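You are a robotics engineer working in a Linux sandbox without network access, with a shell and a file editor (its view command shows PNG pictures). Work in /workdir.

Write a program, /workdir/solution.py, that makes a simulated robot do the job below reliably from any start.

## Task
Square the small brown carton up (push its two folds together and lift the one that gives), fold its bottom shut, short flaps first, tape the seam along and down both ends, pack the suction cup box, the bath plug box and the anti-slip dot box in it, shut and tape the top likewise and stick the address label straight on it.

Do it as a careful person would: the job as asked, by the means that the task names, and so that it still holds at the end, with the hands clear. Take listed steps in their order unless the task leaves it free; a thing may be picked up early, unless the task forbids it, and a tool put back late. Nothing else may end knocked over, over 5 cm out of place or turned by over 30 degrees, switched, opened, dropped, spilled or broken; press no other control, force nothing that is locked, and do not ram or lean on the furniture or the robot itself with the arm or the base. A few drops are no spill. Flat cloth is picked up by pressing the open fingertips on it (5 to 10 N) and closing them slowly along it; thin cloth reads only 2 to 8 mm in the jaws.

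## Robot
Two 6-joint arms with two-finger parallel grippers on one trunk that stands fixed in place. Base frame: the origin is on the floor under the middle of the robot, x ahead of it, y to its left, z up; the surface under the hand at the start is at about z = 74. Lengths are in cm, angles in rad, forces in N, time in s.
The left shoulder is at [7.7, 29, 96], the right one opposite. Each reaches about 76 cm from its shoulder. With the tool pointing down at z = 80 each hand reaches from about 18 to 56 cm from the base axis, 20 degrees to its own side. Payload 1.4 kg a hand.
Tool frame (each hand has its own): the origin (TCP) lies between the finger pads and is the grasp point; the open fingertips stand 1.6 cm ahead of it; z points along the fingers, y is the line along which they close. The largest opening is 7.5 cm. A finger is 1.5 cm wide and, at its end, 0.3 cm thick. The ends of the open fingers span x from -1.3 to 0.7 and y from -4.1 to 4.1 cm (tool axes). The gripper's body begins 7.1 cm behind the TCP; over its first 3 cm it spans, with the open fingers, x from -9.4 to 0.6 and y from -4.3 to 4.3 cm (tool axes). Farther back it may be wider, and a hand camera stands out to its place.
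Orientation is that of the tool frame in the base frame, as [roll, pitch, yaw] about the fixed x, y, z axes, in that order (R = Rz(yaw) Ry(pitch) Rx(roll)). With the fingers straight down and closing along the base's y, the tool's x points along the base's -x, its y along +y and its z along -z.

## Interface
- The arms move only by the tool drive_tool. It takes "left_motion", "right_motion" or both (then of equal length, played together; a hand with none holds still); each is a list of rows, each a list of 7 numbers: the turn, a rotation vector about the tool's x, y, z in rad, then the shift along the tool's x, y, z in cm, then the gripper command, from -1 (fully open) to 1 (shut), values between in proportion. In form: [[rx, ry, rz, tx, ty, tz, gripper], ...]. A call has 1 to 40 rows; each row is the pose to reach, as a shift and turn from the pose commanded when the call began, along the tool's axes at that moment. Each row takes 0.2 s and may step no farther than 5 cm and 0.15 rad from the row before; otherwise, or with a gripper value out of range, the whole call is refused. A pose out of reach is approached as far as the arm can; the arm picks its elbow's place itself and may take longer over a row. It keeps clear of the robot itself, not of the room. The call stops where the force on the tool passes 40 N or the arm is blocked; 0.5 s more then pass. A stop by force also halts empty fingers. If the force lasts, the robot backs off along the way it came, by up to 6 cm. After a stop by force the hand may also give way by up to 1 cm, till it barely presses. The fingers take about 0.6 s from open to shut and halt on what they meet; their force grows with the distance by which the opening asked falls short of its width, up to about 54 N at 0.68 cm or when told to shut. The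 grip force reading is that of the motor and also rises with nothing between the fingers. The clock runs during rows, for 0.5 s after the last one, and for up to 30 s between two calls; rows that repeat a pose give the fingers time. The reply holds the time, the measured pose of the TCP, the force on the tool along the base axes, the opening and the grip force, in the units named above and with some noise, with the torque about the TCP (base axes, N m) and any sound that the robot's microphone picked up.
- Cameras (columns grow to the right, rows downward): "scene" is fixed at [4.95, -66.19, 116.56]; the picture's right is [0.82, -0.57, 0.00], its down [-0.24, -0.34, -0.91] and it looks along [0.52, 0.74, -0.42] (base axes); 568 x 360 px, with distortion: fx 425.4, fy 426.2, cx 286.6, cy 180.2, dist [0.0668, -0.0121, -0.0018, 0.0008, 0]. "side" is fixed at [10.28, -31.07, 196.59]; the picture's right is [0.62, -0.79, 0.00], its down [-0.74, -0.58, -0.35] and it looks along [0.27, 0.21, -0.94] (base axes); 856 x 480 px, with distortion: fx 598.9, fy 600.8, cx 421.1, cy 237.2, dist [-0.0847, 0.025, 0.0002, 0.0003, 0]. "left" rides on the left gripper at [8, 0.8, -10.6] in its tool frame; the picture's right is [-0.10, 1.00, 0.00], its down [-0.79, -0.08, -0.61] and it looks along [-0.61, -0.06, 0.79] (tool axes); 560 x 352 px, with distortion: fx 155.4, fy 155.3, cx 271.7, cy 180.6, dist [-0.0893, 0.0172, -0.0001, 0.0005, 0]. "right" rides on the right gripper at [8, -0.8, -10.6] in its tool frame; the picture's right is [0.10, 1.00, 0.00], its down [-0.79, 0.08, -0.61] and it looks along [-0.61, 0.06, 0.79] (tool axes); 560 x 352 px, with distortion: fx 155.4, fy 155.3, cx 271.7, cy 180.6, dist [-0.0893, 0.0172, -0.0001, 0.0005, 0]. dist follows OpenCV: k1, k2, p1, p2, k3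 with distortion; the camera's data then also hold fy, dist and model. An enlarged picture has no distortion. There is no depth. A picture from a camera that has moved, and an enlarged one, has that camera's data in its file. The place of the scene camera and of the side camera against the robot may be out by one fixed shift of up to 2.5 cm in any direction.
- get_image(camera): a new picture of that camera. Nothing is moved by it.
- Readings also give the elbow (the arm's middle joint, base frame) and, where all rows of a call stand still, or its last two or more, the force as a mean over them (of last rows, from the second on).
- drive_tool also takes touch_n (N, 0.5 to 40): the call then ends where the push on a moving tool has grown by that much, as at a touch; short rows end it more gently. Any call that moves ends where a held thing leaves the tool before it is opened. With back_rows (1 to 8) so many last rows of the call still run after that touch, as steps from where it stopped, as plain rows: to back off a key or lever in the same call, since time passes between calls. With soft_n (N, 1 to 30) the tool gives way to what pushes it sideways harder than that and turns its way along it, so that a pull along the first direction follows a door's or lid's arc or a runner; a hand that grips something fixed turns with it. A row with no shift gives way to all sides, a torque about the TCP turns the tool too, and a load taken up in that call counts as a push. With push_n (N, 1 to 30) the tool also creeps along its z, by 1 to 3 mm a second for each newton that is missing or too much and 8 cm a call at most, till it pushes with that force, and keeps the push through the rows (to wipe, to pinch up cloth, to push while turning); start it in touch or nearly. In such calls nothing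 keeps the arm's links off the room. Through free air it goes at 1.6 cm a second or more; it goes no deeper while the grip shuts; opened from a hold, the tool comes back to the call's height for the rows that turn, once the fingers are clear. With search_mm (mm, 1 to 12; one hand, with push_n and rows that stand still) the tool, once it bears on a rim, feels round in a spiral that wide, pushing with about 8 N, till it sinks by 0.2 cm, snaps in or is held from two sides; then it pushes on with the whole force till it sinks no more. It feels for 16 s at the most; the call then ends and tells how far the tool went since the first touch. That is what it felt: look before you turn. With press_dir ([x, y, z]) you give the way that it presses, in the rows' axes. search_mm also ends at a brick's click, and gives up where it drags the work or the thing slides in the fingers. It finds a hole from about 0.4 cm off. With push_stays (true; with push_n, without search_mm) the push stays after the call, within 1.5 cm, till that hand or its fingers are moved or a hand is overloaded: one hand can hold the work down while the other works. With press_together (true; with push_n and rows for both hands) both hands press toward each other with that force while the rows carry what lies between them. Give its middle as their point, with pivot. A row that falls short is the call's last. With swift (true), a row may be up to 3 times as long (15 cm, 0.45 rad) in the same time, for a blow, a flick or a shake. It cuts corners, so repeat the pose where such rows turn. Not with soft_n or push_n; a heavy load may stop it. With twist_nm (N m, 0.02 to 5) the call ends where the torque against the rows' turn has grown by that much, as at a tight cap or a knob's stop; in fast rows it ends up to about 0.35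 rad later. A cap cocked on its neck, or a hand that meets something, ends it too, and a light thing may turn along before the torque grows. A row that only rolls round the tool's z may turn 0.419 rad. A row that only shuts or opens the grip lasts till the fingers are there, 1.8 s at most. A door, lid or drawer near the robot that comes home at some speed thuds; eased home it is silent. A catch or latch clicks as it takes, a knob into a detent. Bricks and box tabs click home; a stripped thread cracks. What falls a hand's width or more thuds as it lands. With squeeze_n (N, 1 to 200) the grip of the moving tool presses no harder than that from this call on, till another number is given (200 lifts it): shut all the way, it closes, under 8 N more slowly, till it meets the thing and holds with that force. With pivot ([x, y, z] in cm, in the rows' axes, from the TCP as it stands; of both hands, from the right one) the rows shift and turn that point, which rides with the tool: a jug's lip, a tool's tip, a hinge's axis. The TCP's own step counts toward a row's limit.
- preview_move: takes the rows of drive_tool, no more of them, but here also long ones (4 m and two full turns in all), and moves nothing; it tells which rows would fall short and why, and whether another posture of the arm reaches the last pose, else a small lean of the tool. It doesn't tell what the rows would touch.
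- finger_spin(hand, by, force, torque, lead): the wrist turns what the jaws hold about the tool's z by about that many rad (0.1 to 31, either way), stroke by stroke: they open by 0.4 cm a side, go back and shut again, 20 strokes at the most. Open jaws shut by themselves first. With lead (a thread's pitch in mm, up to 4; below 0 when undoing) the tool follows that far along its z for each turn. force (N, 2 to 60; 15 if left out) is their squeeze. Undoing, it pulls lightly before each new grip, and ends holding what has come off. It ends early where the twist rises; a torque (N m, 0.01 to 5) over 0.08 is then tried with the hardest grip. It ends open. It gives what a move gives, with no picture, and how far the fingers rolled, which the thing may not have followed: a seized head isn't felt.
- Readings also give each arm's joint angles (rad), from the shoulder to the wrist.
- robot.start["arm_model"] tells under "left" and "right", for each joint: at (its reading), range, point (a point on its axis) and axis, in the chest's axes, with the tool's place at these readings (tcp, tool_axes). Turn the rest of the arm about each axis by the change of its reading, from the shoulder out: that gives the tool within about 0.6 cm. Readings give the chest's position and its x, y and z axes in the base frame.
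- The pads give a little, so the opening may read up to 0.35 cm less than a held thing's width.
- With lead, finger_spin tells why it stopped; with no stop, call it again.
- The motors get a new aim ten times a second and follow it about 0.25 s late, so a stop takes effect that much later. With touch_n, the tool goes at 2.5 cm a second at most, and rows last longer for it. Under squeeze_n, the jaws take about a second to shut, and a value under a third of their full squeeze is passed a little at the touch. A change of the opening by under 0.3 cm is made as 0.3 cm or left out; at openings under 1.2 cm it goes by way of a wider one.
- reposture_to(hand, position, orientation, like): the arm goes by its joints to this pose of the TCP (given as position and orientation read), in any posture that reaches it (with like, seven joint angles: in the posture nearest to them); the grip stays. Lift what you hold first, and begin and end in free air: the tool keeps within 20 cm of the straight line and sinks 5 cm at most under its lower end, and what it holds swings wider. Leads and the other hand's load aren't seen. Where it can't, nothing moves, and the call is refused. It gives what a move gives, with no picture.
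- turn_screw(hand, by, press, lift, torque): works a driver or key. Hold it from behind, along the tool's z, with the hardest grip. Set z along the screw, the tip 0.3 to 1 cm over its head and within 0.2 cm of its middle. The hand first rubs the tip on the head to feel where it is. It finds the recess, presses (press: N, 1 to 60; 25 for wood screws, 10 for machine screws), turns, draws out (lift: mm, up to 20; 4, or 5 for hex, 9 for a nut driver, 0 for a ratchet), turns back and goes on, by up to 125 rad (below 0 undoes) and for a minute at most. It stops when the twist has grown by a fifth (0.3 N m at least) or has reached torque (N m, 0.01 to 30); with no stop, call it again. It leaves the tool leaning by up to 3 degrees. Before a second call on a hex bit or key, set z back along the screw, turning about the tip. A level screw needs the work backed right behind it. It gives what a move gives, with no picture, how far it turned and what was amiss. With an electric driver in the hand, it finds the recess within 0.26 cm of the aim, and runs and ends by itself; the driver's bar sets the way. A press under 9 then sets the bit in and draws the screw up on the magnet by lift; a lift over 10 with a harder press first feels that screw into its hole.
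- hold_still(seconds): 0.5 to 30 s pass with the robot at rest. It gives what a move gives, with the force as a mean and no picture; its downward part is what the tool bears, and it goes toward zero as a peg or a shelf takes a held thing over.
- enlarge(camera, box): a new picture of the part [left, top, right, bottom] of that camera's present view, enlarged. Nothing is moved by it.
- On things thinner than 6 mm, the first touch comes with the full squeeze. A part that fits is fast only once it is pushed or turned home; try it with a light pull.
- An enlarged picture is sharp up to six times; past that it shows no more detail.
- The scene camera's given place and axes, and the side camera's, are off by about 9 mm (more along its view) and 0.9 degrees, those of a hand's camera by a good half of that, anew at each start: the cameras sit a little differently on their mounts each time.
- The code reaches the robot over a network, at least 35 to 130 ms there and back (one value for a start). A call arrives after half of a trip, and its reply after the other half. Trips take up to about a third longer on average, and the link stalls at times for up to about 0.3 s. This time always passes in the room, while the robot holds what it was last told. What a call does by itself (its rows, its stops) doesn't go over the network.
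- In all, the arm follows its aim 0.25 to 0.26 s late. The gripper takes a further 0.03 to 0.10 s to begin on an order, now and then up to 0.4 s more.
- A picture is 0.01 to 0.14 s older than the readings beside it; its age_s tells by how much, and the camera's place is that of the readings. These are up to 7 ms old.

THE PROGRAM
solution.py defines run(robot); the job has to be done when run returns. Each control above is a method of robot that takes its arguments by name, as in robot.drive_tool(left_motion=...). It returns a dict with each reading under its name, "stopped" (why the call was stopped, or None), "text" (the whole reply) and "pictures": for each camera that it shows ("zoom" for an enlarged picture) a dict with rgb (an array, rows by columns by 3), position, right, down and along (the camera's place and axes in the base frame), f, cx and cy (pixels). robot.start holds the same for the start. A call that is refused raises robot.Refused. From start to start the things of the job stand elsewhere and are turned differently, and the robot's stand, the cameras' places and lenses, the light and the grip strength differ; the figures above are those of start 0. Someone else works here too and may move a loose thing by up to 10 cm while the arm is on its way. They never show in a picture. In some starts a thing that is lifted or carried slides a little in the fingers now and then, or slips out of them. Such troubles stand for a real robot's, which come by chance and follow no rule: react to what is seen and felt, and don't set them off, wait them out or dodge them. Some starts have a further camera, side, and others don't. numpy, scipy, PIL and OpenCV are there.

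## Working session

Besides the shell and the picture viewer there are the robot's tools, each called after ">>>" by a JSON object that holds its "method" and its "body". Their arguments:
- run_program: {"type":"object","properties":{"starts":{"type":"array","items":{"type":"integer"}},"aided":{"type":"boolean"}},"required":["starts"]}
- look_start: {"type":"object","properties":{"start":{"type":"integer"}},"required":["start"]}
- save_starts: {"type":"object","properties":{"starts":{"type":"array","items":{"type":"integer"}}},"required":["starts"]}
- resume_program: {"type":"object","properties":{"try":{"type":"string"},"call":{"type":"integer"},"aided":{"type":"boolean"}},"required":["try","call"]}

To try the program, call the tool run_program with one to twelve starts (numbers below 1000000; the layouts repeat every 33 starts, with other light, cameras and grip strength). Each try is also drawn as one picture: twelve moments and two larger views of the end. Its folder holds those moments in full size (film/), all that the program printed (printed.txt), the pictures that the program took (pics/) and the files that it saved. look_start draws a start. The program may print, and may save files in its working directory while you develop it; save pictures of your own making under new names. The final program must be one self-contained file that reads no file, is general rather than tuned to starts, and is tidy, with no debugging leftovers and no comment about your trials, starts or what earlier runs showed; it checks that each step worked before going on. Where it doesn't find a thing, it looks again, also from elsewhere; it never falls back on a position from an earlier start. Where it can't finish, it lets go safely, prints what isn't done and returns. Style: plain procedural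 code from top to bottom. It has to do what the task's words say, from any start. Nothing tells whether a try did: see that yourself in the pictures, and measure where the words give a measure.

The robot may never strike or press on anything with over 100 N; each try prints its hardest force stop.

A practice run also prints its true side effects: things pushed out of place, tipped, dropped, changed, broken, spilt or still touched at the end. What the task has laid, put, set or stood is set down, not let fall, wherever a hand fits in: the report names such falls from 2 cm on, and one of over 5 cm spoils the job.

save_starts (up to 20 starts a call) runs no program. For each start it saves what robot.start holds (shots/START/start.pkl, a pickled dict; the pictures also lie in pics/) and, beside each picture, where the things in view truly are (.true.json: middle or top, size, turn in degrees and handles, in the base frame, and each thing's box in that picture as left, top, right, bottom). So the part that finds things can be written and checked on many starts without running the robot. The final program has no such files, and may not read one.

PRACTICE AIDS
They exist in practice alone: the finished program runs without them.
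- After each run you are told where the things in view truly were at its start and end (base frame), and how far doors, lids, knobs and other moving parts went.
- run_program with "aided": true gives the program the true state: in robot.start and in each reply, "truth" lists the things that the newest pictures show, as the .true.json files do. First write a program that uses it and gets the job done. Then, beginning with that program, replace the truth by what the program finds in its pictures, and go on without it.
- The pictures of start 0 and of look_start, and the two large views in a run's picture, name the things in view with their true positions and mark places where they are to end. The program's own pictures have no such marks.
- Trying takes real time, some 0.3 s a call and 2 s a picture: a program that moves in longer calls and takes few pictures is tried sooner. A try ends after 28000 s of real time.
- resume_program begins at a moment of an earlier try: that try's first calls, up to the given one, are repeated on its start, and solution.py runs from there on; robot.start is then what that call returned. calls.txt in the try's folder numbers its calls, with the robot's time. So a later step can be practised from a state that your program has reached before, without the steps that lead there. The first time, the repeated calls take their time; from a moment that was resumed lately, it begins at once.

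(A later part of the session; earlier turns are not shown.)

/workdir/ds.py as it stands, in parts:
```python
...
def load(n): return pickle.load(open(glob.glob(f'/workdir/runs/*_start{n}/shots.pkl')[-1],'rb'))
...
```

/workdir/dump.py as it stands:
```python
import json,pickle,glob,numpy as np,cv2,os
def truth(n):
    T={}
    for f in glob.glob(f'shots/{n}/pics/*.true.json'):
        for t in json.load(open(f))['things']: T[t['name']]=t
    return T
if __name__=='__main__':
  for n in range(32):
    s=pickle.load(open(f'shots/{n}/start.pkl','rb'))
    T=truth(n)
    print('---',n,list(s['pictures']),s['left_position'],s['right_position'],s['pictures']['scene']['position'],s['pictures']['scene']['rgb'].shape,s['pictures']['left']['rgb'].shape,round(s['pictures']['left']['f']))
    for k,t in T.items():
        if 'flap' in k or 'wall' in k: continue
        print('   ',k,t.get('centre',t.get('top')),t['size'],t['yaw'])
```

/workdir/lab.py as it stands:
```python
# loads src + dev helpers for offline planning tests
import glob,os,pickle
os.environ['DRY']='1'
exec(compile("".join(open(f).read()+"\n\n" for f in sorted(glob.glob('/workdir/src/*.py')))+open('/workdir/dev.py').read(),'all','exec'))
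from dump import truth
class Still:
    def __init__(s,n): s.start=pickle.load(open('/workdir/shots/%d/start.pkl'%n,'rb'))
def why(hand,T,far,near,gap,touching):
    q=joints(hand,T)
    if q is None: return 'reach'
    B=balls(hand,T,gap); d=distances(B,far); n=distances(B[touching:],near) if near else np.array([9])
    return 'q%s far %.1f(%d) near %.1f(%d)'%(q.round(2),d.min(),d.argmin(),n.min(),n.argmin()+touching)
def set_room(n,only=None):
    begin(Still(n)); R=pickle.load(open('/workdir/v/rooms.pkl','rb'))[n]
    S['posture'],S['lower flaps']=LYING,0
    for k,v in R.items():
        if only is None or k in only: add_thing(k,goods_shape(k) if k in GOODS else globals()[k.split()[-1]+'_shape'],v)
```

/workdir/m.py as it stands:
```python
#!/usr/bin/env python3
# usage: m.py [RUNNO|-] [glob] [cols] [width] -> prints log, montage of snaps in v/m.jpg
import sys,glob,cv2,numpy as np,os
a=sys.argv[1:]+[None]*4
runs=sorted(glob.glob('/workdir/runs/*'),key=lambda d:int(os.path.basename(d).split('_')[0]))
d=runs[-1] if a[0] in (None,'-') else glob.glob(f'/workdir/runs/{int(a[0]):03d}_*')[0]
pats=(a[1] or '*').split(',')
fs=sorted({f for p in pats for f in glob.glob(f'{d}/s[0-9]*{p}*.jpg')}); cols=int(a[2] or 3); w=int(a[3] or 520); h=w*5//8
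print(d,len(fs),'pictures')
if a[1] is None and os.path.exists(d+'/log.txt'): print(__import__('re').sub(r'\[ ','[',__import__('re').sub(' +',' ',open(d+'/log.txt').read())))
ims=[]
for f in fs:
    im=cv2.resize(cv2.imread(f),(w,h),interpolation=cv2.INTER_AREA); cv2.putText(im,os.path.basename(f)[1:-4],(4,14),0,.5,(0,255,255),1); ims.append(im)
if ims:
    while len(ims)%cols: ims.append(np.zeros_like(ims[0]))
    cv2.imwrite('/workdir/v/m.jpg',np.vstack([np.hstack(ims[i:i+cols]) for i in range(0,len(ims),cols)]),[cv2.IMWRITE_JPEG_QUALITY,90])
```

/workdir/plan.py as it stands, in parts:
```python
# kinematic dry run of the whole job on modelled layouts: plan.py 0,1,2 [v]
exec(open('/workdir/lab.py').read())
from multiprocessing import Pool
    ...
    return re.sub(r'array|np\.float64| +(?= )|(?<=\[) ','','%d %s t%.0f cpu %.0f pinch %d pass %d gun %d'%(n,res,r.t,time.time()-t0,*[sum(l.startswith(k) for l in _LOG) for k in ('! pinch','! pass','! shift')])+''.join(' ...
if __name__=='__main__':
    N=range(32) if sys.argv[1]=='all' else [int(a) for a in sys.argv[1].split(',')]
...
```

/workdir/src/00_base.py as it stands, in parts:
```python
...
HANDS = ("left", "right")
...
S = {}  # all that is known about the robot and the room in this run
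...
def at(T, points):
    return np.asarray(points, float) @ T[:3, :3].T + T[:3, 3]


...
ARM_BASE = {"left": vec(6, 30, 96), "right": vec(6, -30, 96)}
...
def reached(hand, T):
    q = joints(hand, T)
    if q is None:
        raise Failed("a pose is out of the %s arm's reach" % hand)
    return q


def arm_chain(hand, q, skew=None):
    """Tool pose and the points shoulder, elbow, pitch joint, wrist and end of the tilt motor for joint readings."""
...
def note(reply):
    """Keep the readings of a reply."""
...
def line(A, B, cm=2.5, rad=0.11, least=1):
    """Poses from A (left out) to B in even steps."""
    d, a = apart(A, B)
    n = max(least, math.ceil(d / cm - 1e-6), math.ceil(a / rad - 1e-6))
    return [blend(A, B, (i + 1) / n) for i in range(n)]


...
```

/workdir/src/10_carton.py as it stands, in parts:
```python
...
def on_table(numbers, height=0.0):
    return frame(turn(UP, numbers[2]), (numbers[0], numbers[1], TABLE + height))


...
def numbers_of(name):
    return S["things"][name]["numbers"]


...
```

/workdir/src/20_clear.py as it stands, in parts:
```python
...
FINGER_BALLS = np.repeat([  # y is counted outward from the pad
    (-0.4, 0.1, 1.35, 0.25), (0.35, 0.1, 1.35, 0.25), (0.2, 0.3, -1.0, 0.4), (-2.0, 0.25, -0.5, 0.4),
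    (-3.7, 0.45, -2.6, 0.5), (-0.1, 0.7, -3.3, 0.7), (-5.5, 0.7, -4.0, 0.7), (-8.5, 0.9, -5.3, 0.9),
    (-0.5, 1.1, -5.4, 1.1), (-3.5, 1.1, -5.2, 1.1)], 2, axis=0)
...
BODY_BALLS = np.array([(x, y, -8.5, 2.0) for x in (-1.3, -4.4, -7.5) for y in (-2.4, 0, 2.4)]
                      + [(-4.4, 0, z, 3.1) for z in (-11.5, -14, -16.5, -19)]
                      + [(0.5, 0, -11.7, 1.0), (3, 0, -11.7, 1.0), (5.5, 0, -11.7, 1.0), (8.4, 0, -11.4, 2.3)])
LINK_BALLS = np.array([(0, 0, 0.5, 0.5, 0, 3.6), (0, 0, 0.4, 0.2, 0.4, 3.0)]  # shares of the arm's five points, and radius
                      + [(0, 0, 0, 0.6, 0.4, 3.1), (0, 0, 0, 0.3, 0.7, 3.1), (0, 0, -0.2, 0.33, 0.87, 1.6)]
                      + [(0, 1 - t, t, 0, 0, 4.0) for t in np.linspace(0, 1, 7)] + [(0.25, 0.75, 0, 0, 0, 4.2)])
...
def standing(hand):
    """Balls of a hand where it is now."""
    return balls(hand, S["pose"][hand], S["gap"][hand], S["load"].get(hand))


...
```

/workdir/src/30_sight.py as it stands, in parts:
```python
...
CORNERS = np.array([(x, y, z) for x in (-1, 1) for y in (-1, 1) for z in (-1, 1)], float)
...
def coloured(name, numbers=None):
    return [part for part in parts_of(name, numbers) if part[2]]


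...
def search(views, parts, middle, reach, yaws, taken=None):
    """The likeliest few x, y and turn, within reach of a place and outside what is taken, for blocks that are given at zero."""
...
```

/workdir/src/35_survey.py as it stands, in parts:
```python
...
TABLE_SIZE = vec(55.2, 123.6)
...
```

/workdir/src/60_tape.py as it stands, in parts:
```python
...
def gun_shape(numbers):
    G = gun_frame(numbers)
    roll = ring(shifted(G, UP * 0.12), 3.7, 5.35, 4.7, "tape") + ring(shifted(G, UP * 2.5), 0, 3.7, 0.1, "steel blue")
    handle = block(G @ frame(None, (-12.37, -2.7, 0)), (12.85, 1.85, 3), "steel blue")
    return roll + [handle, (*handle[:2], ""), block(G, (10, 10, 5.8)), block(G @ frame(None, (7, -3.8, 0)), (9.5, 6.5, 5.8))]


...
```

```bash
cd /workdir && ./m.py | cut -c1-190; cat v/plan_all.txt | cut -c1-160
```

```text
/workdir/runs/059_start0 15 pictures
! ==== 0 find the things t0 ck s0 call 0
 #23 see carton [44.4 -13.9 2.7 2. -0. -0. -0. 0. ] err [-0.2 0.4] [0 0 0 0 0 0] s96 n1557 d0.26 
 #23 see gun [59.4 -46. 12.1] err [-0.2 0.5] [0] s84 n1029 d0.31 
 #23 see feeder [60.8 14.6 12. ] err [0. 0.3] [0] s65 n824 d0.28 
 #23 see suction [30.2 14.7 118.6] err [-0. 0.5] [0] s77 n302 d0.27 
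 #23 see bath pl [47.3 17.5 115. ] err [0. 0.4] [-1] s68 n292 d0.28 
 #23 see anti-sl [32.8 26.6 163.9] err [0. 0.5] [0] s87 n270 d0.29 
! ==== 1 make room t41 ck s1 call 23
! ==== 2 square the carton up t41 ck s2 call 23
 #26 see carton [44.4 -13.9 2.4 2.5 -0.8 -0.7 -1.2 3.9] err [-0.2 0.4] [0 1 0 -1 -1 4] s91 n271 d0.11 scrisi
! lifting ((np.float64(1.4282208785279153), (-1, -1, 0)), (1.5, (-1, -1, 0)))
 #32 see carton [44.4 -13.9 2.6 2.5 -0.4 -0.9 -1. 3.6] err [-0.2 0.4] [0 0 0 -1 -1 4] s94 n299 d0.09 scrilesi
#34 t74 push (0, 0, 6, -35) span 36.94 L p[42.4 5.1 75.5] e[0.3 1.1 0. ] a2.3 F[1 4 2] g0.0 R p[44.2 -32.7 75.6] e[0.5 -2.6 0.5] a5.5 F[3 -6 2] g0.0
 wall 2 | 0 0 0 -0 | [44.6 -14.4 74.6] yaw 3 tip 90
#35 t76 push (20, 0, 14, -35) span 36.26 L p[42.2 5.1 75.5] e[0.4 4.1 -1.8] a9.2 F[-3 14 1] g0.0 R p[44.4 -31.9 79.2] e[1.2 -6.6 -0.3] a13.1 F[2 -14 1] g0.0
 wall 2 | 0 0 0 -0 | [44.7 -14.2 76.4] yaw 3 tip 90
#36 t77 push (20, 0, 17, -35) span 36.12 L p[42.2 5. 75.6] e[0.5 5.2 -2.6] a11.7 F[1 16 2] g0.0 R p[44.4 -31.9 79.2] e[1.5 -8. -0.4] a15.9 F[4 -17 1] g0.0
 wall 2 | 0 0 0 -0 | [44.7 -14.2 76.4] yaw 3 tip 90
 wall 2 | 0 0 0 -0 | [44.7 -14.2 76.4] yaw 3 tip 90
#37 t78 push (20, 0, 20, -35) span 35.71 L p[42.1 5. 75.6] e[0.7 6.2 -3.3] a14.4 F[-1 20 2] g0.0 R p[44.2 -31.5 79.1] e[1.7 -9.1 -0.7] a18.6 F[2 -19 4] g0.0
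 wall 16 | -0 -0 0 -0 | [44.7 -14. 76.4] yaw 3 tip 90
 wall 16 | -0 -0 0 -0 | [44.7 -14. 76.4] yaw 3 tip 90
#38 t83 push (60, 7.5, 7, -38) span 33.34 L p[43.8 0.4 75.5] e[1.6 3.8 0. ] a7.0 F[-5 15 9] g0.0 R p[44.3 -32. 86.9] e[0.4 -2.1 0.2] a4.7 F[0 -5 2] g0.0
 wall 52 | -0 0 0 -0 | [45.1 -16.2 80.3] yaw 1 tip 90
#39 t86 push (100, 14.0, 5, -48) span 24.82 L p[45. -6.2 75.4] e[2.5 2.3 1.1] a4.2 F[0 10 9] g0.0 R p[44. -28.6 88.7] e[0.1 -1.1 0.2] a2.6 F[1 -2 1] g0.0
 wall 96 | -0 0 0 -0 | [45.7 -17.8 82. ] yaw -2 tip 90
#41 t95 push (45, 14.0, -3, -48) span 37.96 L p[44.6 -6.7 75.3] e[2. -0.7 2.8] a5.3 F[0 1 7] g0.0 R p[45.2 -44.4 85.7] e[0.3 -0.1 0.3] a0.6 F[-3 2 0] g0.0
 wall 45 | ? 0 0 -0 | [45.8 -24.5 79.7] yaw 1 tip 90
 #46 see carton [45.6 -24.2 0.7 45.7 -1.1 -1.6 -0.5 0.3] err [-0.2 0.4] [0 0 -1 -2 -1 0] s91 n259 d0.08 scrilesi
! bend (-1, -1, 0) (-1, 1, -10)
#50 t109 hook 102 R p[45.5 -31.4 89. ] e[0.4 -1.2 3. ] a4.0 F[-3 -1 12] g0.0
 wall 92 | -0 0 0 -0 | [45.6 -17.7 82. ] yaw 1 tip 90
#52 t116 hook 142 R p[45.6 -22.4 82.9] e[0.6 -0.3 1.6] a1.5 F[-3 -3 6] g0.0
 wall 135 | -0 0 -0 -0 | [45.7 -11. 79.7] yaw 2 tip 90
 #59 see carton [45.8 -16.2 1.4 87.4 -2.1 -2.3 -0.1 2.7] err [-0.1 0.3] [0 -1 -2 0 0 3] s87 n431 d0.07 scrilesi
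! ==== 3 stand it on its top t127 ck s3 call 59
 #63 see carton [45.8 -16.2 1.4 87.4 -2.1 -2.4 -0.1 2.5] err [-0.1 0.4] [0 -1 -2 0 0 3] s87 n431 d0.07 scrilesi
! places [(array([39., -8., 46.]), 4.0), (array([39., -11., 46.]), 4.0), (array([39., -5., 46.]), 4.0)]
! pinch (4.943935328473494, 'right', (0, -3.5, -30, -1), 15, ((0, 1, 0), 90, np.float64(39.0), np.float64(-11.0), np.float64(46.0)))
 #70 see carton [45.8 -16.2 1.5 87.3 -0.1 -2.4 -1.5 1.1] err [-0.1 0.4] [0 -1 0 -2 -1 1] s84 n376 d0.08 scrilesi
#72 t157 pinched R p[35.4 -20.2 91.5] e[0.1 0.1 0.5] a2.1 F[0 -1 -2] g0.3
#74 t165 set R p[47.2 -7.9 98.9] e[-0. 0.3 1.1] a2.0 F[3 3 8] g0.3
 wall 84 | 3 0 -0 -0 | [39.3 -11. 87.2] yaw 46 tip 3
 #82 see carton [39.4 -10.9 45.8 83.3 1.6 -0.3 -1.6 -0.3] err [0. 0.4] [0 0 0 0 -2 0] s92 n354 d0.07 scrilesi
! ==== 4 fold the short bottom flaps t170 ck s4 call 82
 #86 see carton [39.4 -10.8 45.8 83.3 5.7 -0.2 -1.6 -0.5] err [0. 0.4] [0 0 5 0 -2 0] s95 n315 d0.08 scrilesi
! short 1.09 {'left': (-3.5, -1, 12, 0, 0), 'right': (-3.5, -1, 0, 20, 0)}
 #92 see carton [39.4 -10.8 45.7 84. 1.1 0.4 0.4 1.9] err [-0.1 0.4] [0 0 0 0 0 2] s91 n344 d0.07 scrilesi
#102 t200 pinched L p[28.8 -5.1 88.2] e[0.1 -0.1 0.7] a1.0 F[-2 1 0] g1.2 R p[44.3 -20.4 89.3] e[0.2 -0.2 0.7] a1.1 F[1 -1 4] g1.1
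 wall 84 | -2 -2 169 169 | [39.3 -11. 86.6] yaw 46 tip 0
! ==== 5 fold the long bottom flaps t204 ck s5 call 105
 #109 see carton [39.4 -10.8 45.2 86.9 -1.2 -1.7 109.4 109.1] err [-0. 0.4] [0 0 0 0 -1 -1] s77 n279 d0.08 scrilesi
! long 1.17 {'left': (1, 50, -50), 'right': (-1, 50, 0)}
 #115 see carton [39.5 -10.8 45.2 87.2 -0.8 -2.5 109.7 110.2] err [0. 0.4] [0 0 1 -1 0 0] s89 n317 d0.07 scrilesi
 push -0.30 5.00 0 [0.1 0.1 -0.4] [0.1 0. -0.1]
 wall 87 | -1 -1 110 110 | [39.5 -11.2 86.6] yaw 45 tip 0
 push 2 4.60 6 [0.3 0.4 -0.1] [0.1 0.2 0.8]
 wall 87 | 13 23 106 106 | [39.2 -11.5 86.6] yaw 45 tip 0
 push 4.80 4.40 8 [-0.3 -0.9 0.7] [-0.1 -0.2 -0.2]
 wall 87 | 46 48 106 106 | LOW 7 -2 -0 ? [39.3 -11.8 86.6] yaw 42 tip 0
 push 4.80 2.50 4 [-0.2 -0.5 0.1] [-0. -0.3 -0.4]
 wall 87 | 66 65 106 106 | LOW 8 -4 -0 ? [39.5 -11.6 86.6] yaw 42 tip 0
 push 4.80 0 2 [-0.1 -0.4 0.2] [-0.1 -0.3 -0.3]
 wall 87 | 91 91 105 105 | LOW 8 -4 -0 ? [39.4 -11.7 86.6] yaw 42 tip 0
#121 t232 shut L p[43.4 -6. 89.8] e[2.7 -2. 6.8] a13.2 F[0 2 12] g7.3 R p[34.2 -15.7 89.6] e[2.6 1.2 3.8] a10.4 F[-4 -2 14] g7.3
 #123 drive_tool stopped in row 11 (right hand): the held thing left the tool; the commanded pose is now the measured one
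! ==== 6 tape the bottom t237 ck s6 call 124
 #128 see carton [39.6 -11.3 40.9 87.7 51.4 50.6 105.7 104. ] err [-0.1 0.3] [0 0 -1 -1 1 -1] s90 n251 d0.07 scrilesi
 #132 see gun [59.4 -46. 12.2] s86 n185 d0.08 scrilesi
! shift gun 1.52 (-1, 30, -8.5) [59.36 -46. 12.2 ] [51. -45. 30.]
 #137 see gun [59.4 -46. 13.1] err [-0.2 0.5] [1] s68 n116 d0.12 scrilesi
#141 t254 gripped R p[51.9 -50.7 76.4] e[0.2 -0.1 0.1] a0.5 F[-2 -1 1] g2.2
 #150 see gun [50.7 -44.9 31.1] err [-0.2 0.5] [0] s56 n144 d0.11 scrilesi
 #155 see gun [50.7 -44.9 30.4] err [-0.2 0.5] [-1] s66 n166 d0.10 scrilesi
#158 t276 gripped R p[45. -51.3 76.1] e[-0.2 0. -0.3] a0.3 F[-1 0 2] g2.2
! straddle (8, 30, 1) 1.20
 #163 see carton [39.6 -11.3 41.4 86.4 51.8 50.9 105.3 104. ] err [-0.1 0.3] [0 -1 0 -1 0 -1] s93 n255 d0.07 sclesi
#165 t287 held L p[33.4 -4.3 93.2] e[2.8 -3.3 6.1] a13.7 F[-1 2 21] g3.0
 #168 see carton [39.5 -11.2 40.6 87.3 93.7 91.9 90.3 89.6] err [-0. 0.4] [0 0 3 1 -14 -14] s83 n218 d0.08 sclesi
 #172 see in hand [0.1 -1. 0.5 0. 0. 0. ] s69 n85 d0.99 scrisi ck ready0 call 172
#173 roll roller [-13.3 0.1 -5.6] tilt 1 axis [-0. 1. 0.] F [-3. -2. -4.] true-est [0.1 0.5 0. ] box [0.1 0.2 -0.8] -49.00 []
#174 roll roller [-12. 0.2 -5.6] tilt 1 axis [-0. 1. 0.] F [-7. 1. -5.] true-est [-0.4 0.6 0.2] box [0.1 0.2 -0.8] -49.00 []
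 #175 drive_tool heard: rip, rip
#175 roll roller [-12.2 0.9 -0.5] tilt -0 axis [0.03 1. 0.04] F [-5. 0. -2.] true-est [-0.2 0.6 0.3] box [0.1 0.2 -0.8] -49.00 []
#176 roll roller [-10.6 1.5 -0.6] tilt -10 axis [0.13 0.99 0.04] F [-11. 0. -1.] true-est [-0.5 0.6 0.2] box [0.9 0.2 -0.3] -49.00 []
 #181 drive_tool heard: snap
#181 roll roller [2.3 5.3 0.1] tilt -58 axis [0.14 0.98 0.14] F [-6. 4. -0.] true-est [-0. 0.6 -0.2] box [12.7 -1.3 -0.8] -69.00 []
#182 roll roller [12.6 0.4 1. ] tilt -49 axis [0.01 1. 0.02] F [-3. 1. 2.] true-est [0.1 0.5 -0.2] box [12.7 -1.3 -0.8] -69.00 []
 #184 drive_tool heard: rip
#184 roll roller [6.1 3.2 1. ] tilt -61 axis [0.12 0.99 0.05] F [1. 1. 0.] true-est [0.4 0.5 -0.2] box [12.7 -1.2 -0.8] -69.00 []
#185 roll roller [4.9 3.2 0.8] tilt -66 axis [0.13 0.99 0.04] F [2. 0. 7.] true-est [0.3 0.5 -0.2] box [12.7 -1.2 -0.8] -69.00 []
 #187 drive_tool heard: rip
#187 roll roller [8.6 0.8 0.4] tilt -59 axis [0.06 1. -0.02] F [-2. 1. 6.] true-est [0. 0.6 -0.1] box [12.7 -1.2 -0.8] -69.00 []
 #188 drive_tool heard: rip, rip
#188 roll roller [21.2 -4.6 1.6] tilt -13 axis [0.04 0.98 -0.2 ] F [-2. 1. 5.] true-est [0.1 0.6 -0.1] box [12.7 -1.2 -0.8] -69.00 []
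#190 roll roller [19.5 0.1 6.1] tilt -10 axis [-0. 1. -0.] F [-0. 0. -7.] true-est [0.7 0.7 -0.3] box [12.7 -1.3 -0.8] -69.00 []
 #191 drive_tool heard: snap
! ==== 7 lay it down t352 ck s7 call 194
 #197 see carton [32.3 -0.7 20.4 88. 93.8 90.5 90.3 89.4] err [-0. 0.4] [-1 1 3 0 -11 -12] s85 n176 d0.09 sclesi
! topple (np.float64(0.21952900472143422), {'left': (1, (60, 60), (20, 42)), 'right': (-1, (-20, 60), (0, 60))}, array([35.26, -5.66, 45. ]))
 #203 see carton [32.2 -0.6 20.7 91.4 0. 0.1 -2.2 -1.1] err [-0.1 0.5] [0 -1 0 0 -2 -1] s79 n220 d0.10 scrilesi
#204 t371 guide 0.00 L p[39.8 3.4 87.7] e[2.6 1.2 -0.6] a5.9 F[5 3 0] g0.0 R p[24.4 -4.2 88. ] e[-2. -1.3 -1.8] a6.1 F[-5 -2 -2] g0.0
 wall 93 | ? 0 0 0 | LOW 90 91 101 101 [32.4 -1.2 86.7] yaw -157 tip 180
#206 t374 guide 0.50 L p[41.2 0.9 87.5] e[1.5 1.3 -1.1] a4.4 F[4 2 -2] g0.0 R p[29.1 -11.9 90.4] e[-1.7 -1. -1.4] a5.2 F[-3 -3 -1] g0.0
 wall 93 | ? 0 0 0 | LOW 90 91 101 101 [35.3 -6.4 87.8] yaw -136 tip 170
#208 t377 guide 1.00 L p[39.8 -0.4 81.8] e[0.7 0.8 -0.5] a1.3 F[-2 1 -1] g0.0 R p[30.3 -10.3 95.2] e[-1. -0.7 -0.6] a3.1 F[-2 0 -1] g0.0
 wall 93 | 2 0 ? 0 | LOW 90 91 101 101 [35.1 -6.2 88.4] yaw -134 tip 137
#211 t381 down L p[39.1 -0.6 75.7] e[-0. 0.6 -0.4] a1.0 F[-5 3 1] g0.0
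 wall 93 | 2 0 ? 0 | LOW 90 91 101 101 [36. -5.5 86.3] yaw -130 tip 116
#214 t384 down L p[44.1 3.9 76.1] e[0. 0.1 0.1] a0.7 F[-4 1 1] g0.0
 wall 93 | 1 0 ? 0 | LOW 90 91 101 101 [36.4 -5.1 81.8] yaw -126 tip 90
 #222 see carton [36.3 -4.7 54. 91.8 -2.5 0.5 -0.1 7.3] err [-0.1 0.4] [0 -1 -3 -1 0 0] s85 n272 d0.10 scrilesi
! ==== 8 stand it on its bottom t386 ck s8 call 222
 #226 see carton [36.3 -4.7 54. 92. -2.5 0.5 -0.3 7.9] err [-0.1 0.4] [0 -1 -3 -1 -1 0] s84 n271 d0.10 scrilesi
! places [(array([42., -11., 56.]), np.float64(5.177074997956391)), (array([42., -8., 46.]), np.float64(4.9917962746756)), (array([42., -8., 56.]), np.float64(4.988127620851581))]
! pinch (np.float64(5.069834004077267), 'right', (0, -3.5, -15, 1), 45, ((0, 1, 0), 90, np.float64(42.0), np.float64(-11.0), np.float64(56.0)))
 #232 see carton [36.3 -4.7 54.1 92.6 0.3 0.2 -0.6 6.6] err [-0.1 0.4] [0 0 0 -1 -1 7] s83 n286 d0.09 scrilesi
#234 t421 pinched R p[34.6 -13.3 95.4] e[1.1 0.6 1.8] a4.4 F[0 -1 0] g0.3
#236 t426 set R p[49.6 -6.1 91.3] e[0.6 0.2 1.1] a2.5 F[2 2 3] g0.3
 wall 93 | 2 1 0 0 | LOW 91 ? 101 101 [43.1 -11.2 79.4] yaw 57 tip 1
 #244 see carton [42.9 -11. 55.4 92.5 8.2 0.5 0.2 -0.4] err [-0.2 0.4] [0 0 15 -1 0 0] s87 n260 d0.08 scrilesi
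! ==== 9 pack the suction cup box t431 ck s9 call 244
 #248 see carton [42.9 -11. 55.3 92.5 8.9 0.4 0.2 -0.4] err [-0.2 0.5] [0 0 16 -1 0 0] s87 n260 d0.08 scrilesi
 #252 see suction [29.6 16.1 111.8] err [-0. 0.5] [0] s75 n52 d0.13 scrilesi
! pass suction cup box 4.00 [29.58 16.15 111.77] [30. 8. 30.]
 #256 see suction [29.6 16.2 110.8] err [-0. 0.6] [-1] s50 n40 d0.22 sclesi
#260 t446 gripped L p[29.7 16.2 77.5] e[0.1 0.1 -0. ] a0.7 F[-1 1 0] g5.1
 #270 see suction [29.9 8.2 30.1] err [-0.1 0.6] [-1] s78 n46 d0.16 scrilesi
 #274 drive_tool right hand out of reach, approached as far as the arm can: row 2 (row 2: the arm would meet the other arm; short by 2.7 cm and 0.122 rad)
 #278 see suction [29.9 8.3 29.2] err [-0.1 0.7] [-2] s76 n71 d0.15 scrilesi
 #279 drive_tool right hand out of reach, approached as far as the arm can: row 1 (row 1: the arm would meet the other arm; short by 2.3 cm and 0.087 rad)
 #280 drive_tool right hand out of reach, approached as far as the arm can: row 1 (row 1: the arm would meet the other arm; short by 2.4 cm and 0.052 rad)
 #281 drive_tool right hand out of reach, approached as far as the arm can: row 1 (row 1: the arm would meet the other arm; short by 1.9 cm and 0.035 rad)
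 #282 drive_tool right hand out of reach, approached as far as the arm can: row 1 (row 1: the arm would meet the other arm; short by 1.2 cm and 0.035 rad)
#283 t482 gripped R p[31.8 8.9 82.5] e[-0.1 -0.2 -0.2] a0.8 F[-1 -1 1] g0.0
!! FAILED pack the suction cup box the fingers missed the suction cup box
 #290 see carton [42.9 -11. 55.6 92.2 -7.3 2. 0.6 -0.4] err [-0.2 0.4] [0 0 -1 1 0 0] s86 n306 d0.08 scrilesi
 #294 see suction [29.9 8.3 31.3] err [-0.1 0.7] [0] s80 n60 d0.15 scrilesi
 #295 drive_tool left hand out of reach, approached as far as the arm can: row 2 (row 2: the arm would meet the other arm; short by 1.5 cm and 0.052 rad)
 #296 drive_tool left hand out of reach, approached as far as the arm can: row 1 (row 1: the arm would meet the other arm; short by 1.9 cm and 0.052 rad)
 #297 drive_tool right hand out of reach, approached as far as the arm can: row 1 (row 1: the arm would meet the other arm; short by 2.0 cm and 0.122 rad)
 #301 see suction [29.8 8.2 29.6] err [-0.2 0.6] [-1] s79 n68 d0.15 scrilesi
 #302 drive_tool right hand out of reach, approached as far as the arm can: row 1 (row 1: the arm would meet the other arm; short by 3.0 cm and 0.122 rad)
 #303 drive_tool right hand out of reach, approached as far as the arm can: row 1 (row 1: the arm would meet the other arm; short by 2.1 cm and 0.035 rad)
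 #304 drive_tool right hand out of reach, approached as far as the arm can: row 1 (row 1: the arm would meet the other arm; short by 1.3 cm and 0.035 rad)
 #305 drive_tool right hand out of reach, approached as far as the arm can: row 1 (row 1: the arm would meet the other arm; short by 1.2 cm and 0.035 rad)
#306 t503 gripped R p[31.6 8.5 81.9] e[-0.1 -0.1 -0.2] a0.8 F[0 0 0] g0.0
!! FAILED pack the suction cup box the fingers missed the suction cup box
 #313 see carton [42.9 -11. 55.7 92. -7.3 1.8 1.1 -0.3] err [-0.2 0.4] [0 -1 -1 1 1 0] s86 n273 d0.08 scrilesi
 #317 see suction [29.8 8.2 29.7] err [-0.2 0.6] [-1] s83 n64 d0.14 scrilesi
 #318 drive_tool left hand out of reach, approached as far as the arm can: row 2 (row 2: the arm would meet the other arm; short by 2.1 cm and 0.087 rad)
 #319 drive_tool left hand out of reach, approached as far as the arm can: row 1 (row 1: the arm would meet the other arm; short by 2.1 cm and 0.087 rad)
 #320 drive_tool right hand out of reach, approached as far as the arm can: row 1 (row 1: the arm would meet the other arm; short by 2.4 cm and 0.105 rad)
 #324 see suction [29.8 8.2 30.2] err [-0.2 0.6] [-1] s78 n67 d0.14 scrilesi
 #325 drive_tool right hand out of reach, approached as far as the arm can: row 1 (row 1: the arm would meet the other arm; short by 2.0 cm and 0.087 rad)
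 #326 drive_tool right hand out of reach, approached as far as the arm can: row 1 (row 1: the arm would meet the other arm; short by 1.5 cm and 0.035 rad)
 #327 drive_tool right hand out of reach, approached as far as the arm can: row 1 (row 1: the arm would meet the other arm; short by 1.2 cm and 0.035 rad)
 #328 drive_tool right hand out of reach, approached as far as the arm can: row 1 (row 1: the arm would meet the other arm; short by 1.0 cm and 0.035 rad)
#329 t523 gripped R p[31.7 8.5 81.4] e[0. -0. -0.1] a0.5 F[1 0 1] g0.0
!! FAILED pack the suction cup box the fingers missed the suction cup box
 #336 see carton [42.9 -11. 55.7 91.8 -7.1 1.7 0.5 -0.1] err [-0.1 0.4] [0 -1 0 1 0 0] s82 n302 d0.07 scrilesi
 #340 see suction [29.9 8.3 30. ] err [-0.1 0.7] [-1] s77 n70 d0.14 scrilesi
 #341 drive_tool left hand out of reach, approached as far as the arm can: row 2 (row 2: the arm would meet the other arm; short by 0.9 cm and 0.035 rad)
 #342 drive_tool left hand out of reach, approached as far as the arm can: row 1 (row 1: the arm would meet the other arm; short by 1.2 cm and 0.07 rad)
 #343 drive_tool right hand out of reach, approached as far as the arm can: row 1 (row 1: the arm would meet the other arm; short by 2.0 cm and 0.07 rad)
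 #347 see suction [29.9 8.2 30. ] err [-0.1 0.6] [-1] s75 n73 d0.14 scrilesi
 #348 drive_tool right hand out of reach, approached as far as the arm can: row 1 (row 1: the arm would meet the other arm; short by 2.0 cm and 0.07 rad)
 #349 drive_tool right hand out of reach, approached as far as the arm can: row 1 (row 1: the arm would meet the other arm; short by 1.0 cm and 0.017 rad)
 #350 drive_tool right hand out of reach, approached as far as the arm can: row 1 (row 1: the arm would meet the other arm; short by 1.1 cm and 0.017 rad)
 #351 drive_tool right hand out of reach, approached as far as the arm can: row 1 (row 1: the arm would meet the other arm; short by 1.1 cm and 0.017 rad)
#352 t544 gripped R p[32.9 10. 82.2] e[-0. 0. 0.] a0.3 F[0 -1 1] g0.0
!! FAILED pack the suction cup box the fingers missed the suction cup box
LEFT ['pack the suction cup box']
real time 1095 s, calls 355, sim 548 s

0 OK t585 cpu 32 pinch 2 pass 3 gun 2
 ! beyond limit right -0.04 ['square_up', 'bend_over', 'move']
1 STOP square the carton up t42 cpu 1 pinch 0 pass 0 gun 0
 !! FAILED square the carton up a pose is out of the right arm's reach
2 STOP square the carton up t30 cpu 0 pinch 0 pass 0 gun 0
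 ! beyond limit right -1.00 ['square_up', 'lift_fold', 'move']
 !! out of reach right 2
 !! FAILED square the carton up a pose is out of the right arm's reach
3 STOP square the carton up t54 cpu 0 pinch 0 pass 2 gun 0
 ! beyond limit right -1.00 ['square_up', 'lift_fold', 'move']
 !! out of reach right 1
 !! FAILED square the carton up a pose is out of the right arm's reach
4 OK t588 cpu 17 pinch 2 pass 3 gun 2
5 STOP square the carton up t32 cpu 0 pinch 0 pass 0 gun 0
 ! beyond limit right -1.00 ['square_up', 'lift_fold', 'move']
 !! out of reach right 1
 !! FAILED square the carton up a pose is out of the right arm's reach
6 OK t589 cpu 21 pinch 2 pass 3 gun 2
7 CRASH Traceback (most recent call last):
 File "/workdir/plan.py", line 41, in one
 try: left=carry_out(r,steps()); res='OK' if not left else 'STOP '+left[0][0]
 ~~~~~~~~~^^^^^^^^^^^
 File "all", line 2173, in carry_out
 File "all", line 1940, in pack_box
 File "all", line 362, in numbers_of
KeyError: 'suction cup box'
 t293 cpu 24 pinch 2 pass 2 gun 1
 ! beyond limit right -0.11 ['square_up', 'bend_over', 'move_both']
 ! beyond limit right -0.12 ['square_up', 'bend_over', 'move']
 ! beyond limit right -0.09 ['carry_by_flap', 'park', 'travel']
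 !! FAILED pack the suction cup box the left hand finds no free way
8 STOP pack the suction cup box t273 cpu 37 pinch 2 pass 0 gun 1
 !! FAILED pack the suction cup box the suction cup box is out of reach
9 OK t605 cpu 27 pinch 3 pass 3 gun 2
10 STOP square the carton up t29 cpu 0 pinch 0 pass 0 gun 0
 ! beyond limit right -1.00 ['square_up', 'lift_fold', 'move']
 !! out of reach right 2
 !! FAILED square the carton up a pose is out of the right arm's reach
11 STOP make room t19 cpu 0 pinch 0 pass 1 gun 0
 !! FAILED make room the bath plug box is out of reach
12 OK t582 cpu 41 pinch 3 pass 2 gun 1
 ! beyond limit right -0.17 ['square_up', 'bend_over', 'move_both']
 ! beyond limit right -0.04 ['bend_over', 'push', 'move']
 ! beyond limit right -0.13 ['square_up', 'bend_over', 'move']
 ! beyond limit right -0.11 ['carry_by_flap', 'park', 'travel']
13 STOP stand it on its top t75 cpu 14 pinch 0 pass 1 gun 0
 ! beyond limit right -0.05 ['square_up', 'bend_over', 'move']
 !! FAILED stand it on its top no flap to carry the carton by is in reach
14 STOP stand it on its top t75 cpu 23 pinch 0 pass 1 gun 0
 ! beyond limit right -0.20 ['square_up', 'bend_over', 'move_both']
 ! beyond limit right -0.07 ['bend_over', 'push', 'move']
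 ! beyond limit right -0.04 ['square_up', 'bend_over', 'move']
 ! beyond limit right -0.09 ['square_up', 'bend_over', 'move']
 !! FAILED stand it on its top no flap to carry the carton by is in reach
15 OK t616 cpu 40 pinch 3 pass 4 gun 2
16 OK t580 cpu 35 pinch 2 pass 3 gun 2
17 OK t611 cpu 34 pinch 2 pass 5 gun 2
 ! beyond limit right -0.12 ['square_up', 'bend_over', 'move_both']
 ! beyond limit right -0.12 ['square_up', 'bend_over', 'move']
 ! beyond limit right -0.09 ['carry_by_flap', 'park', 'travel']
18 OK t598 cpu 17 pinch 2 pass 4 gun 2
19 STOP fold the long top flaps t411 cpu 30 pinch 2 pass 3 gun 1
 !! FAILED fold the long top flaps no flap to carry the carton by is in reach
20 STOP square the carton up t29 cpu 0 pinch 0 pass 0 gun 0
 ! beyond limit right -1.00 ['square_up', 'lift_fold', 'move']
 !! out of reach right 1
 !! FAILED square the carton up a pose is out of the right arm's reach
21 OK t582 cpu 17 pinch 2 pass 3 gun 2
22 OK t601 cpu 21 pinch 2 pass 4 gun 2
23 STOP square the carton up t11 cpu 0 pinch 0 pass 0 gun 0
 !! FAILED square the carton up a pose is out of the right arm's reach
24 OK t582 cpu 18 pinch 2 pass 3 gun 2
 ! beyond limit right -0.09 ['square_up', 'bend_over', 'move_both']
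25 STOP fold the long top flaps t431 cpu 33 pinch 2 pass 3 gun 1
 !! FAILED fold the long top flaps no flap to carry the carton by is in reach
26 OK t624 cpu 35 pinch 3 pass 4 gun 2
 ! beyond limit right -0.06 ['square_up', 'bend_over', 'move_both']
 ! beyond limit right -0.06 ['square_up', 'bend_over', 'move']
 ! beyond limit right -0.04 ['carry_by_flap', 'park', 'travel']
27 OK t581 cpu 37 pinch 2 pass 3 gun 2
 ! beyond limit right -0.13 ['square_up', 'bend_over', 'move_both']
 ! beyond limit right -0.07 ['square_up', 'bend_over', 'move']
 ! beyond limit right -0.05 ['carry_by_flap', 'park', 'travel']
28 STOP square the carton up t64 cpu 1 pinch 0 pass 2 gun 0
 ! beyond limit right -1.00 ['square_up', 'lift_fold', 'move']
 !! out of reach right 2
 !! FAILED square the carton up a pose is out of the right arm's reach
29 STOP square the carton up t40 cpu 28 pinch 0 pass 2 gun 0
 !! FAILED square the carton up the right hand finds no free way
30 OK t591 cpu 28 pinch 2 pass 4 gun 2
31 OK t593 cpu 18 pinch 2 pass 3 gun 2
```

```bash
cd /workdir && ls runs/059_start0/*.jpg | xargs -n1 basename | tr '\n' ' '; ./m.py 59 top,down 3 520; cat old/src_ctx7/60_tape.py | sed -n '/^def tape_seam/,$p'
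```

```text
s073_pinched_scene.jpg s075_set_scene.jpg s103_pinched_scene.jpg s122_shut_scene.jpg s177_top_scene.jpg s186_down_scene.jpg s205_guide_scene.jpg s207_guide_scene.jpg s209_guide_scene.jpg s212_down_scene.jpg s213_down_left.jpg s215_down_scene.jpg s216_down_left.jpg s235_pinched_scene.jpg s237_set_scene.jpg /workdir/runs/059_start0 6 pictures
def tape_seam(robot):
    """Run the gun up the right end, along the seam and down the left end, while the left hand holds the flaps shut."""
    r, edge = ROLLER_RADIUS, LONG / 2 + CARD + ROLLER_RADIUS
    hold = hold_flaps(robot, seam_frame(carton()[0]))
    numbers_of("carton")[4:] = 90
    look(robot, "carton")
    B = seam_frame(carton()[0])
    S["B"] = B  #DEV

    def roll(*keys, cm=1.0):
        move(robot, "right", *[gun_aim(rolling(B, *key[:3]), B[:3, 0] * key[3] + UP * key[4]) for key in keys], cm=cm, rad=0.08)
        gun_state(robot, "roll")  #DEV

    travel(robot, "right", gun_aim(rolling(B, -edge - 3.5, -TAPE_DOWN, 0)))
    checkpoint(robot, "ready%d" % S["lower flaps"])  #DEV
    roll((-edge - 1, -TAPE_DOWN, 0, 0, 0))
    snap(robot, "near", at(B, (-11, 0, -3)), 14)  #DEV
    roll((-edge, -TAPE_DOWN, 0, 7, 0))
    roll((-edge, -2.5, 0, 7, 1), (-edge, 0, 0, 6, 1), (0.3 * r - edge, 0.7 * r, 0, 4, -3), (r - edge, r, 0, 3, -7))
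    roll((-3, r, 0, 2, -7))
    snap(robot, "top", at(B, (-8, 0, -3)), 14)  #DEV
    move(robot, "left", straddle(B, hold, 1), straddle(B, hold, 7))
    hold = plan_beside(B, [rolling(B, *key) for key in ((-3, r, 0), (2, r, -20), (8, r, -48), (edge, 0, -48), (edge, -6, -48), (edge + 2, -6, -25))])[1]
    travel(robot, "left", beside(B, hold, 4), SHUT)
    move(robot, "left", beside(B, hold, 0), bearing("left", beside(B, hold, 0), -UP * 12), cm=1)
    roll((2, r, -20, 0, -7), (8, r, -48, 0, -7))
    roll((edge + 0.5, r, -48, 0.5, -7))
    move(robot, "left", bearing("left", beside(B, hold, 0), -UP * 15 + B[:3, 0] * 3))
    roll((edge, -1.5, -48, -2, 0), (edge, -2, -48, -6, -1), cm=0.7)
    roll((edge, -TAPE_DOWN, -48, -6, -1), cm=0.7)
    snap(robot, "down", at(B, (8, 0, 0)), 25)  #DEV
    roll((edge + 0.5, -TAPE_DOWN, -48, 0, 0))
    roll(*[(edge + 0.8 + (tilt + 48) / 22, -TAPE_DOWN, tilt, 0, 0) for tilt in (-38, -28, -18)], (edge + 10, -TAPE_DOWN, -18, 0, 0))
    move(robot, "left", beside(B, hold, 4))
    roll((edge + 8, 8, 0, 0, 0), cm=3)
```

View /workdir/v/m.jpg

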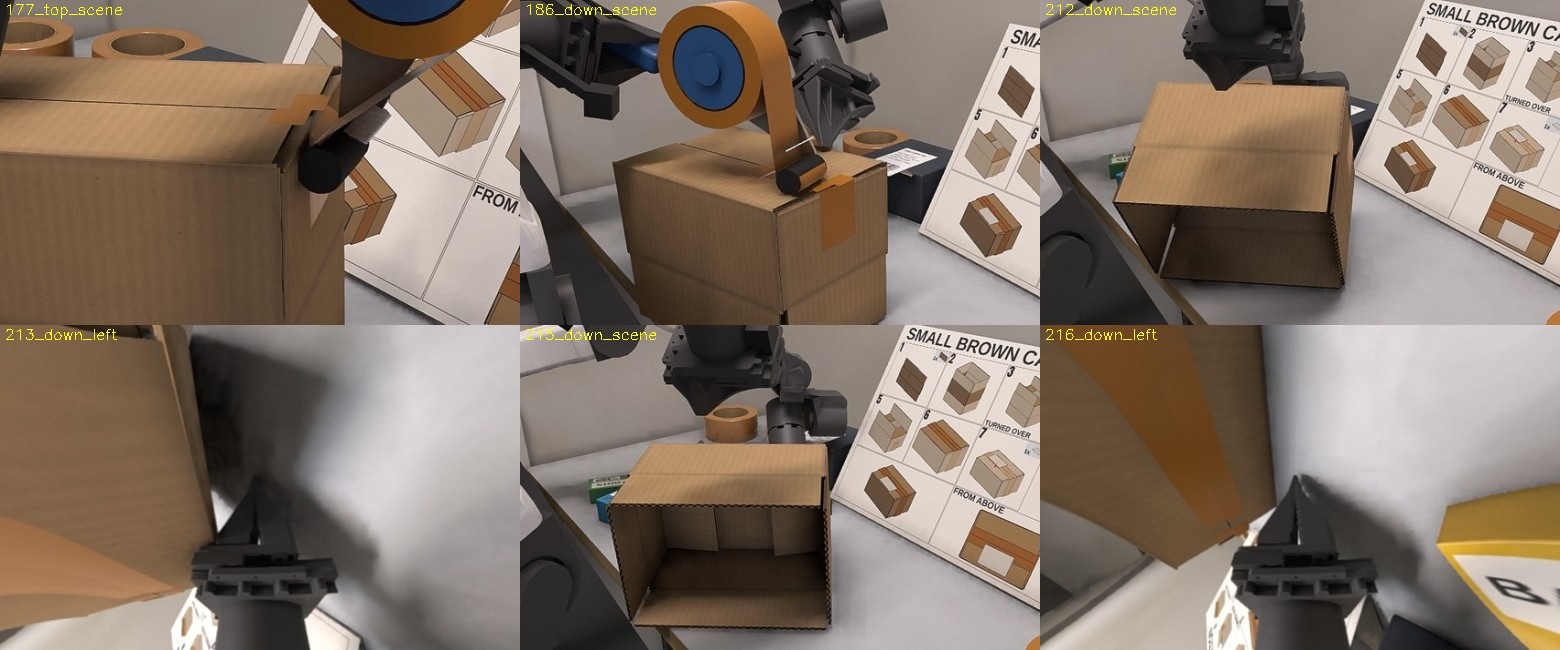

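```bash
cd /workdir && cat > lay.py <<'E'
exec(open('/workdir/lab.py').read())
def plot(tag='',k=2.2,extra=()):
    im=np.full((int(110*k),int(150*k),3),255,np.uint8)
    px=lambda P:np.round(np.c_[(75-np.atleast_2d(P)[:,1])*k,(105-np.atleast_2d(P)[:,0])*k]).astype(np.int32)
    T=on_table(numbers_of('table')); cv2.fillConvexPoly(im,cv2.convexHull(px(at(T,CORNERS*(*TABLE_SIZE/2,0)))),(225,225,225))
    for x in range(0,101,20): cv2.line(im,*px([(x,75,0),(x,-75,0)]),(200,200,200))
    for y in range(-60,61,20): cv2.line(im,*px([(0,y,0),(105,y,0)]),(200,200,200) if y else (150,150,150))
    col={'card':(90,140,190),'tape':(0,120,255),'blue':(255,160,0),'green':(0,170,0),'yellow':(0,220,240),'steel blue':(160,60,0),'dark':(30,30,30),'white':(170,170,170),'brown':(0,80,160)}
    for name in S['things']:
        for T,h,kind in coloured(name): cv2.fillConvexPoly(im,cv2.convexHull(px(at(T,CORNERS*h))),col.get(kind,(0,0,0)))
    for h in HANDS:
        cv2.circle(im,px(ARM_BASE[h])[0],4,(0,0,255),-1); cv2.circle(im,px(ARM_BASE[h])[0],int(52*k),(0,0,255),1)
    for P in extra: cv2.polylines(im,[cv2.convexHull(px(P))],True,(200,0,200))
    cv2.putText(im,str(tag),(4,16),0,.6,(0,0,0),2); cv2.rectangle(im,(0,0),im.shape[1::-1],(0,0,0))
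    return im
def sheet(ims,cols,name='/workdir/v/m.jpg'):
    while len(ims)%cols: ims.append(0*ims[0])
    cv2.imwrite(name,np.vstack([np.hstack(ims[i:i+cols]) for i in range(0,len(ims),cols)]))
if __name__=='__main__':
    ims=[]
    for n in [int(a) for a in sys.argv[1].split(',')]: set_room(n); ims.append(plot(n))
    sheet(ims,5)
E
python3 lay.py 0,1,2,3,5,7,8,9,10,11,12,13,14,17,19,20,23,25,28,29
```

```text
(no output)
```

View /workdir/v/m.jpg

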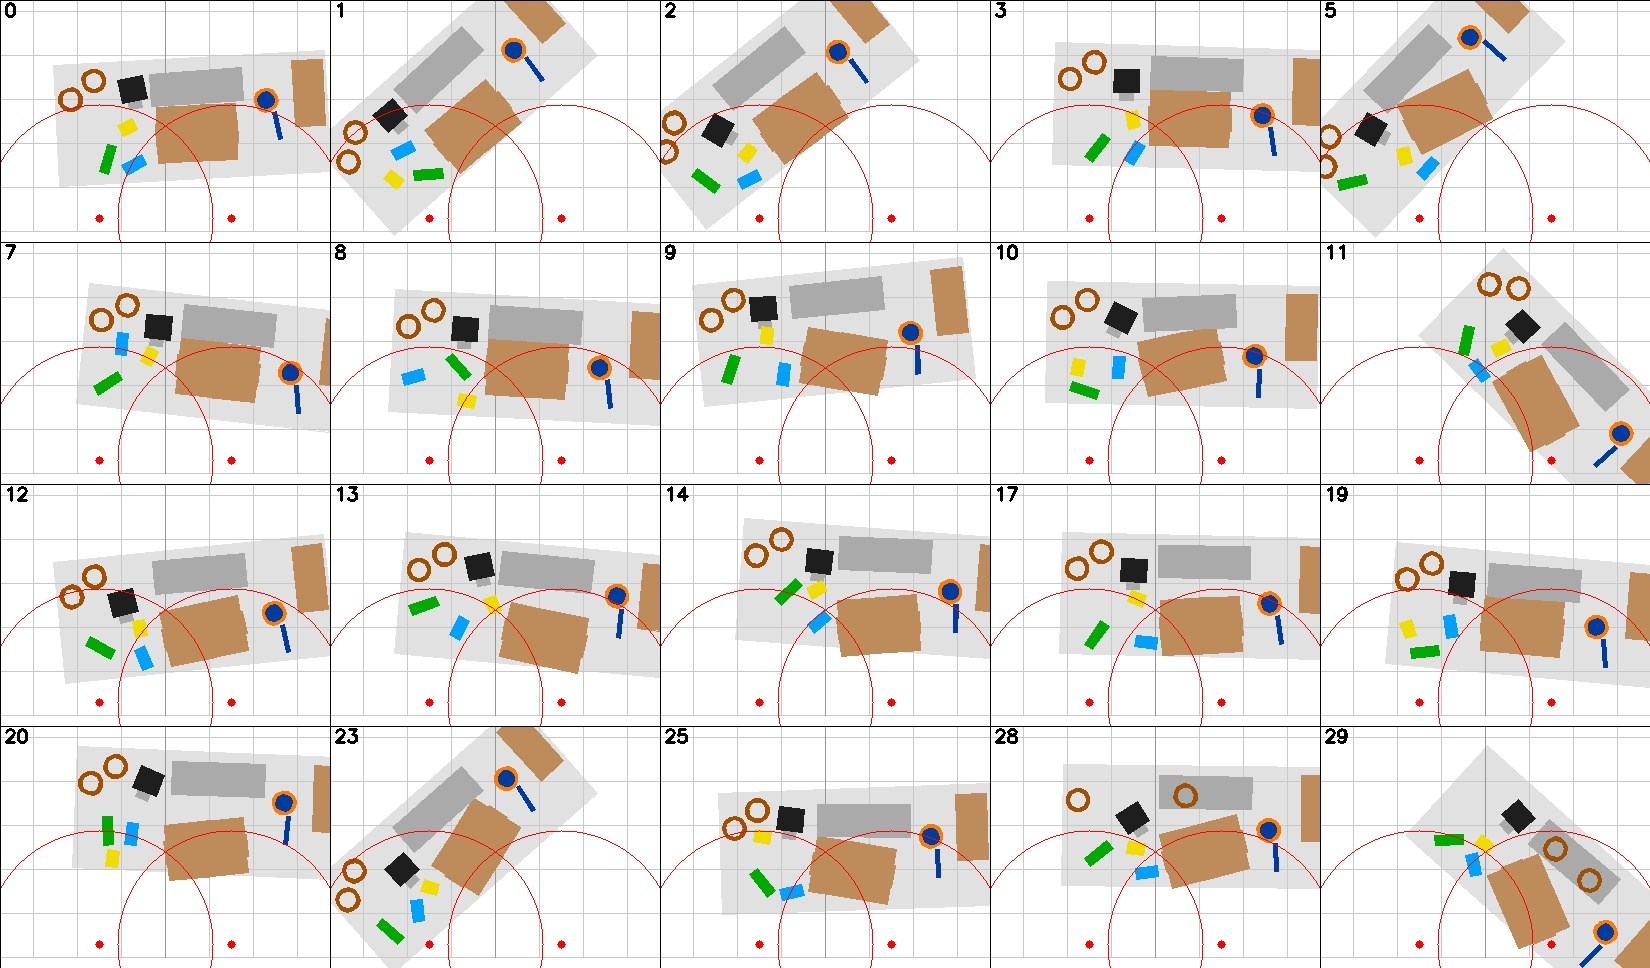

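```bash
cd /workdir && cat > k1b.py <<'E'
exec(open('/workdir/lab.py').read())
set_room(0)
import glob
for d in sorted(glob.glob('runs/*/rec.pkl')):
    try: R=pickle.load(open(d,'rb'))
    except Exception: continue
    for rec in R:
        n,name,kw,r=rec[:4]
        if 'would meet' in r['text'] and 'left_position' in r:
            note(r); B={}
            for h in HANDS:
                pts=arm_chain(h,reached(h,S['pose'][h]))[1]
                B[h]=np.vstack([standing(h)]+[np.r_[pts[0]+(pts[1]-pts[0])*t,4.2] for t in (0,.25,.5)])
            D=np.linalg.norm(B['left'][:,None,:3]-B['right'][None,:,:3],axis=2)-B['left'][:,None,3]-B['right'][None,:,3]
            i,j=np.unravel_index(D.argmin(),D.shape)
            print(d[5:8],n,re.search(r'would meet ([^;]*)',r['text'])[1],'%.1f'%D.min(),i,j,S['pose']['left'][:3,3].round(),S['pose']['right'][:3,3].round())
print(len(FINGER_BALLS),len(BODY_BALLS),len(LINK_BALLS))
E
python3 k1b.py | awk 'NR%3==1 || $1!="059"' | tail -30
```

```text
034 58 the robot's body 7.0 3 3 [ 45. -11.  89.] [ 33. -19.  90.]
034 60 the robot's body 7.0 3 3 [ 45. -11.  89.] [ 33. -19.  90.]
039 63 the robot's body 9.2 3 0 [ 45. -11.  89.] [ 31. -19.  90.]
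059 274 the other arm 1.9 15 38 [25. 21. 99.] [32.  9. 83.]
059 281 the other arm 1.9 15 38 [25. 21. 99.] [32.  9. 83.]
059 296 the other arm 2.7 15 38 [24. 22. 99.] [31.  9. 82.]
059 303 the other arm 2.7 15 38 [24. 22. 99.] [31.  9. 82.]
059 318 the other arm 3.1 15 38 [24. 22. 99.] [31.  9. 82.]
059 325 the other arm 3.1 15 38 [24. 22. 99.] [31.  9. 82.]
059 328 the other arm 3.1 15 38 [24. 22. 99.] [31.  9. 82.]
059 343 the other arm 2.4 15 37 [25. 21. 99.] [33. 10. 82.]
059 350 the other arm 2.5 15 37 [25. 21. 99.] [33. 10. 82.]
20 17 13
```

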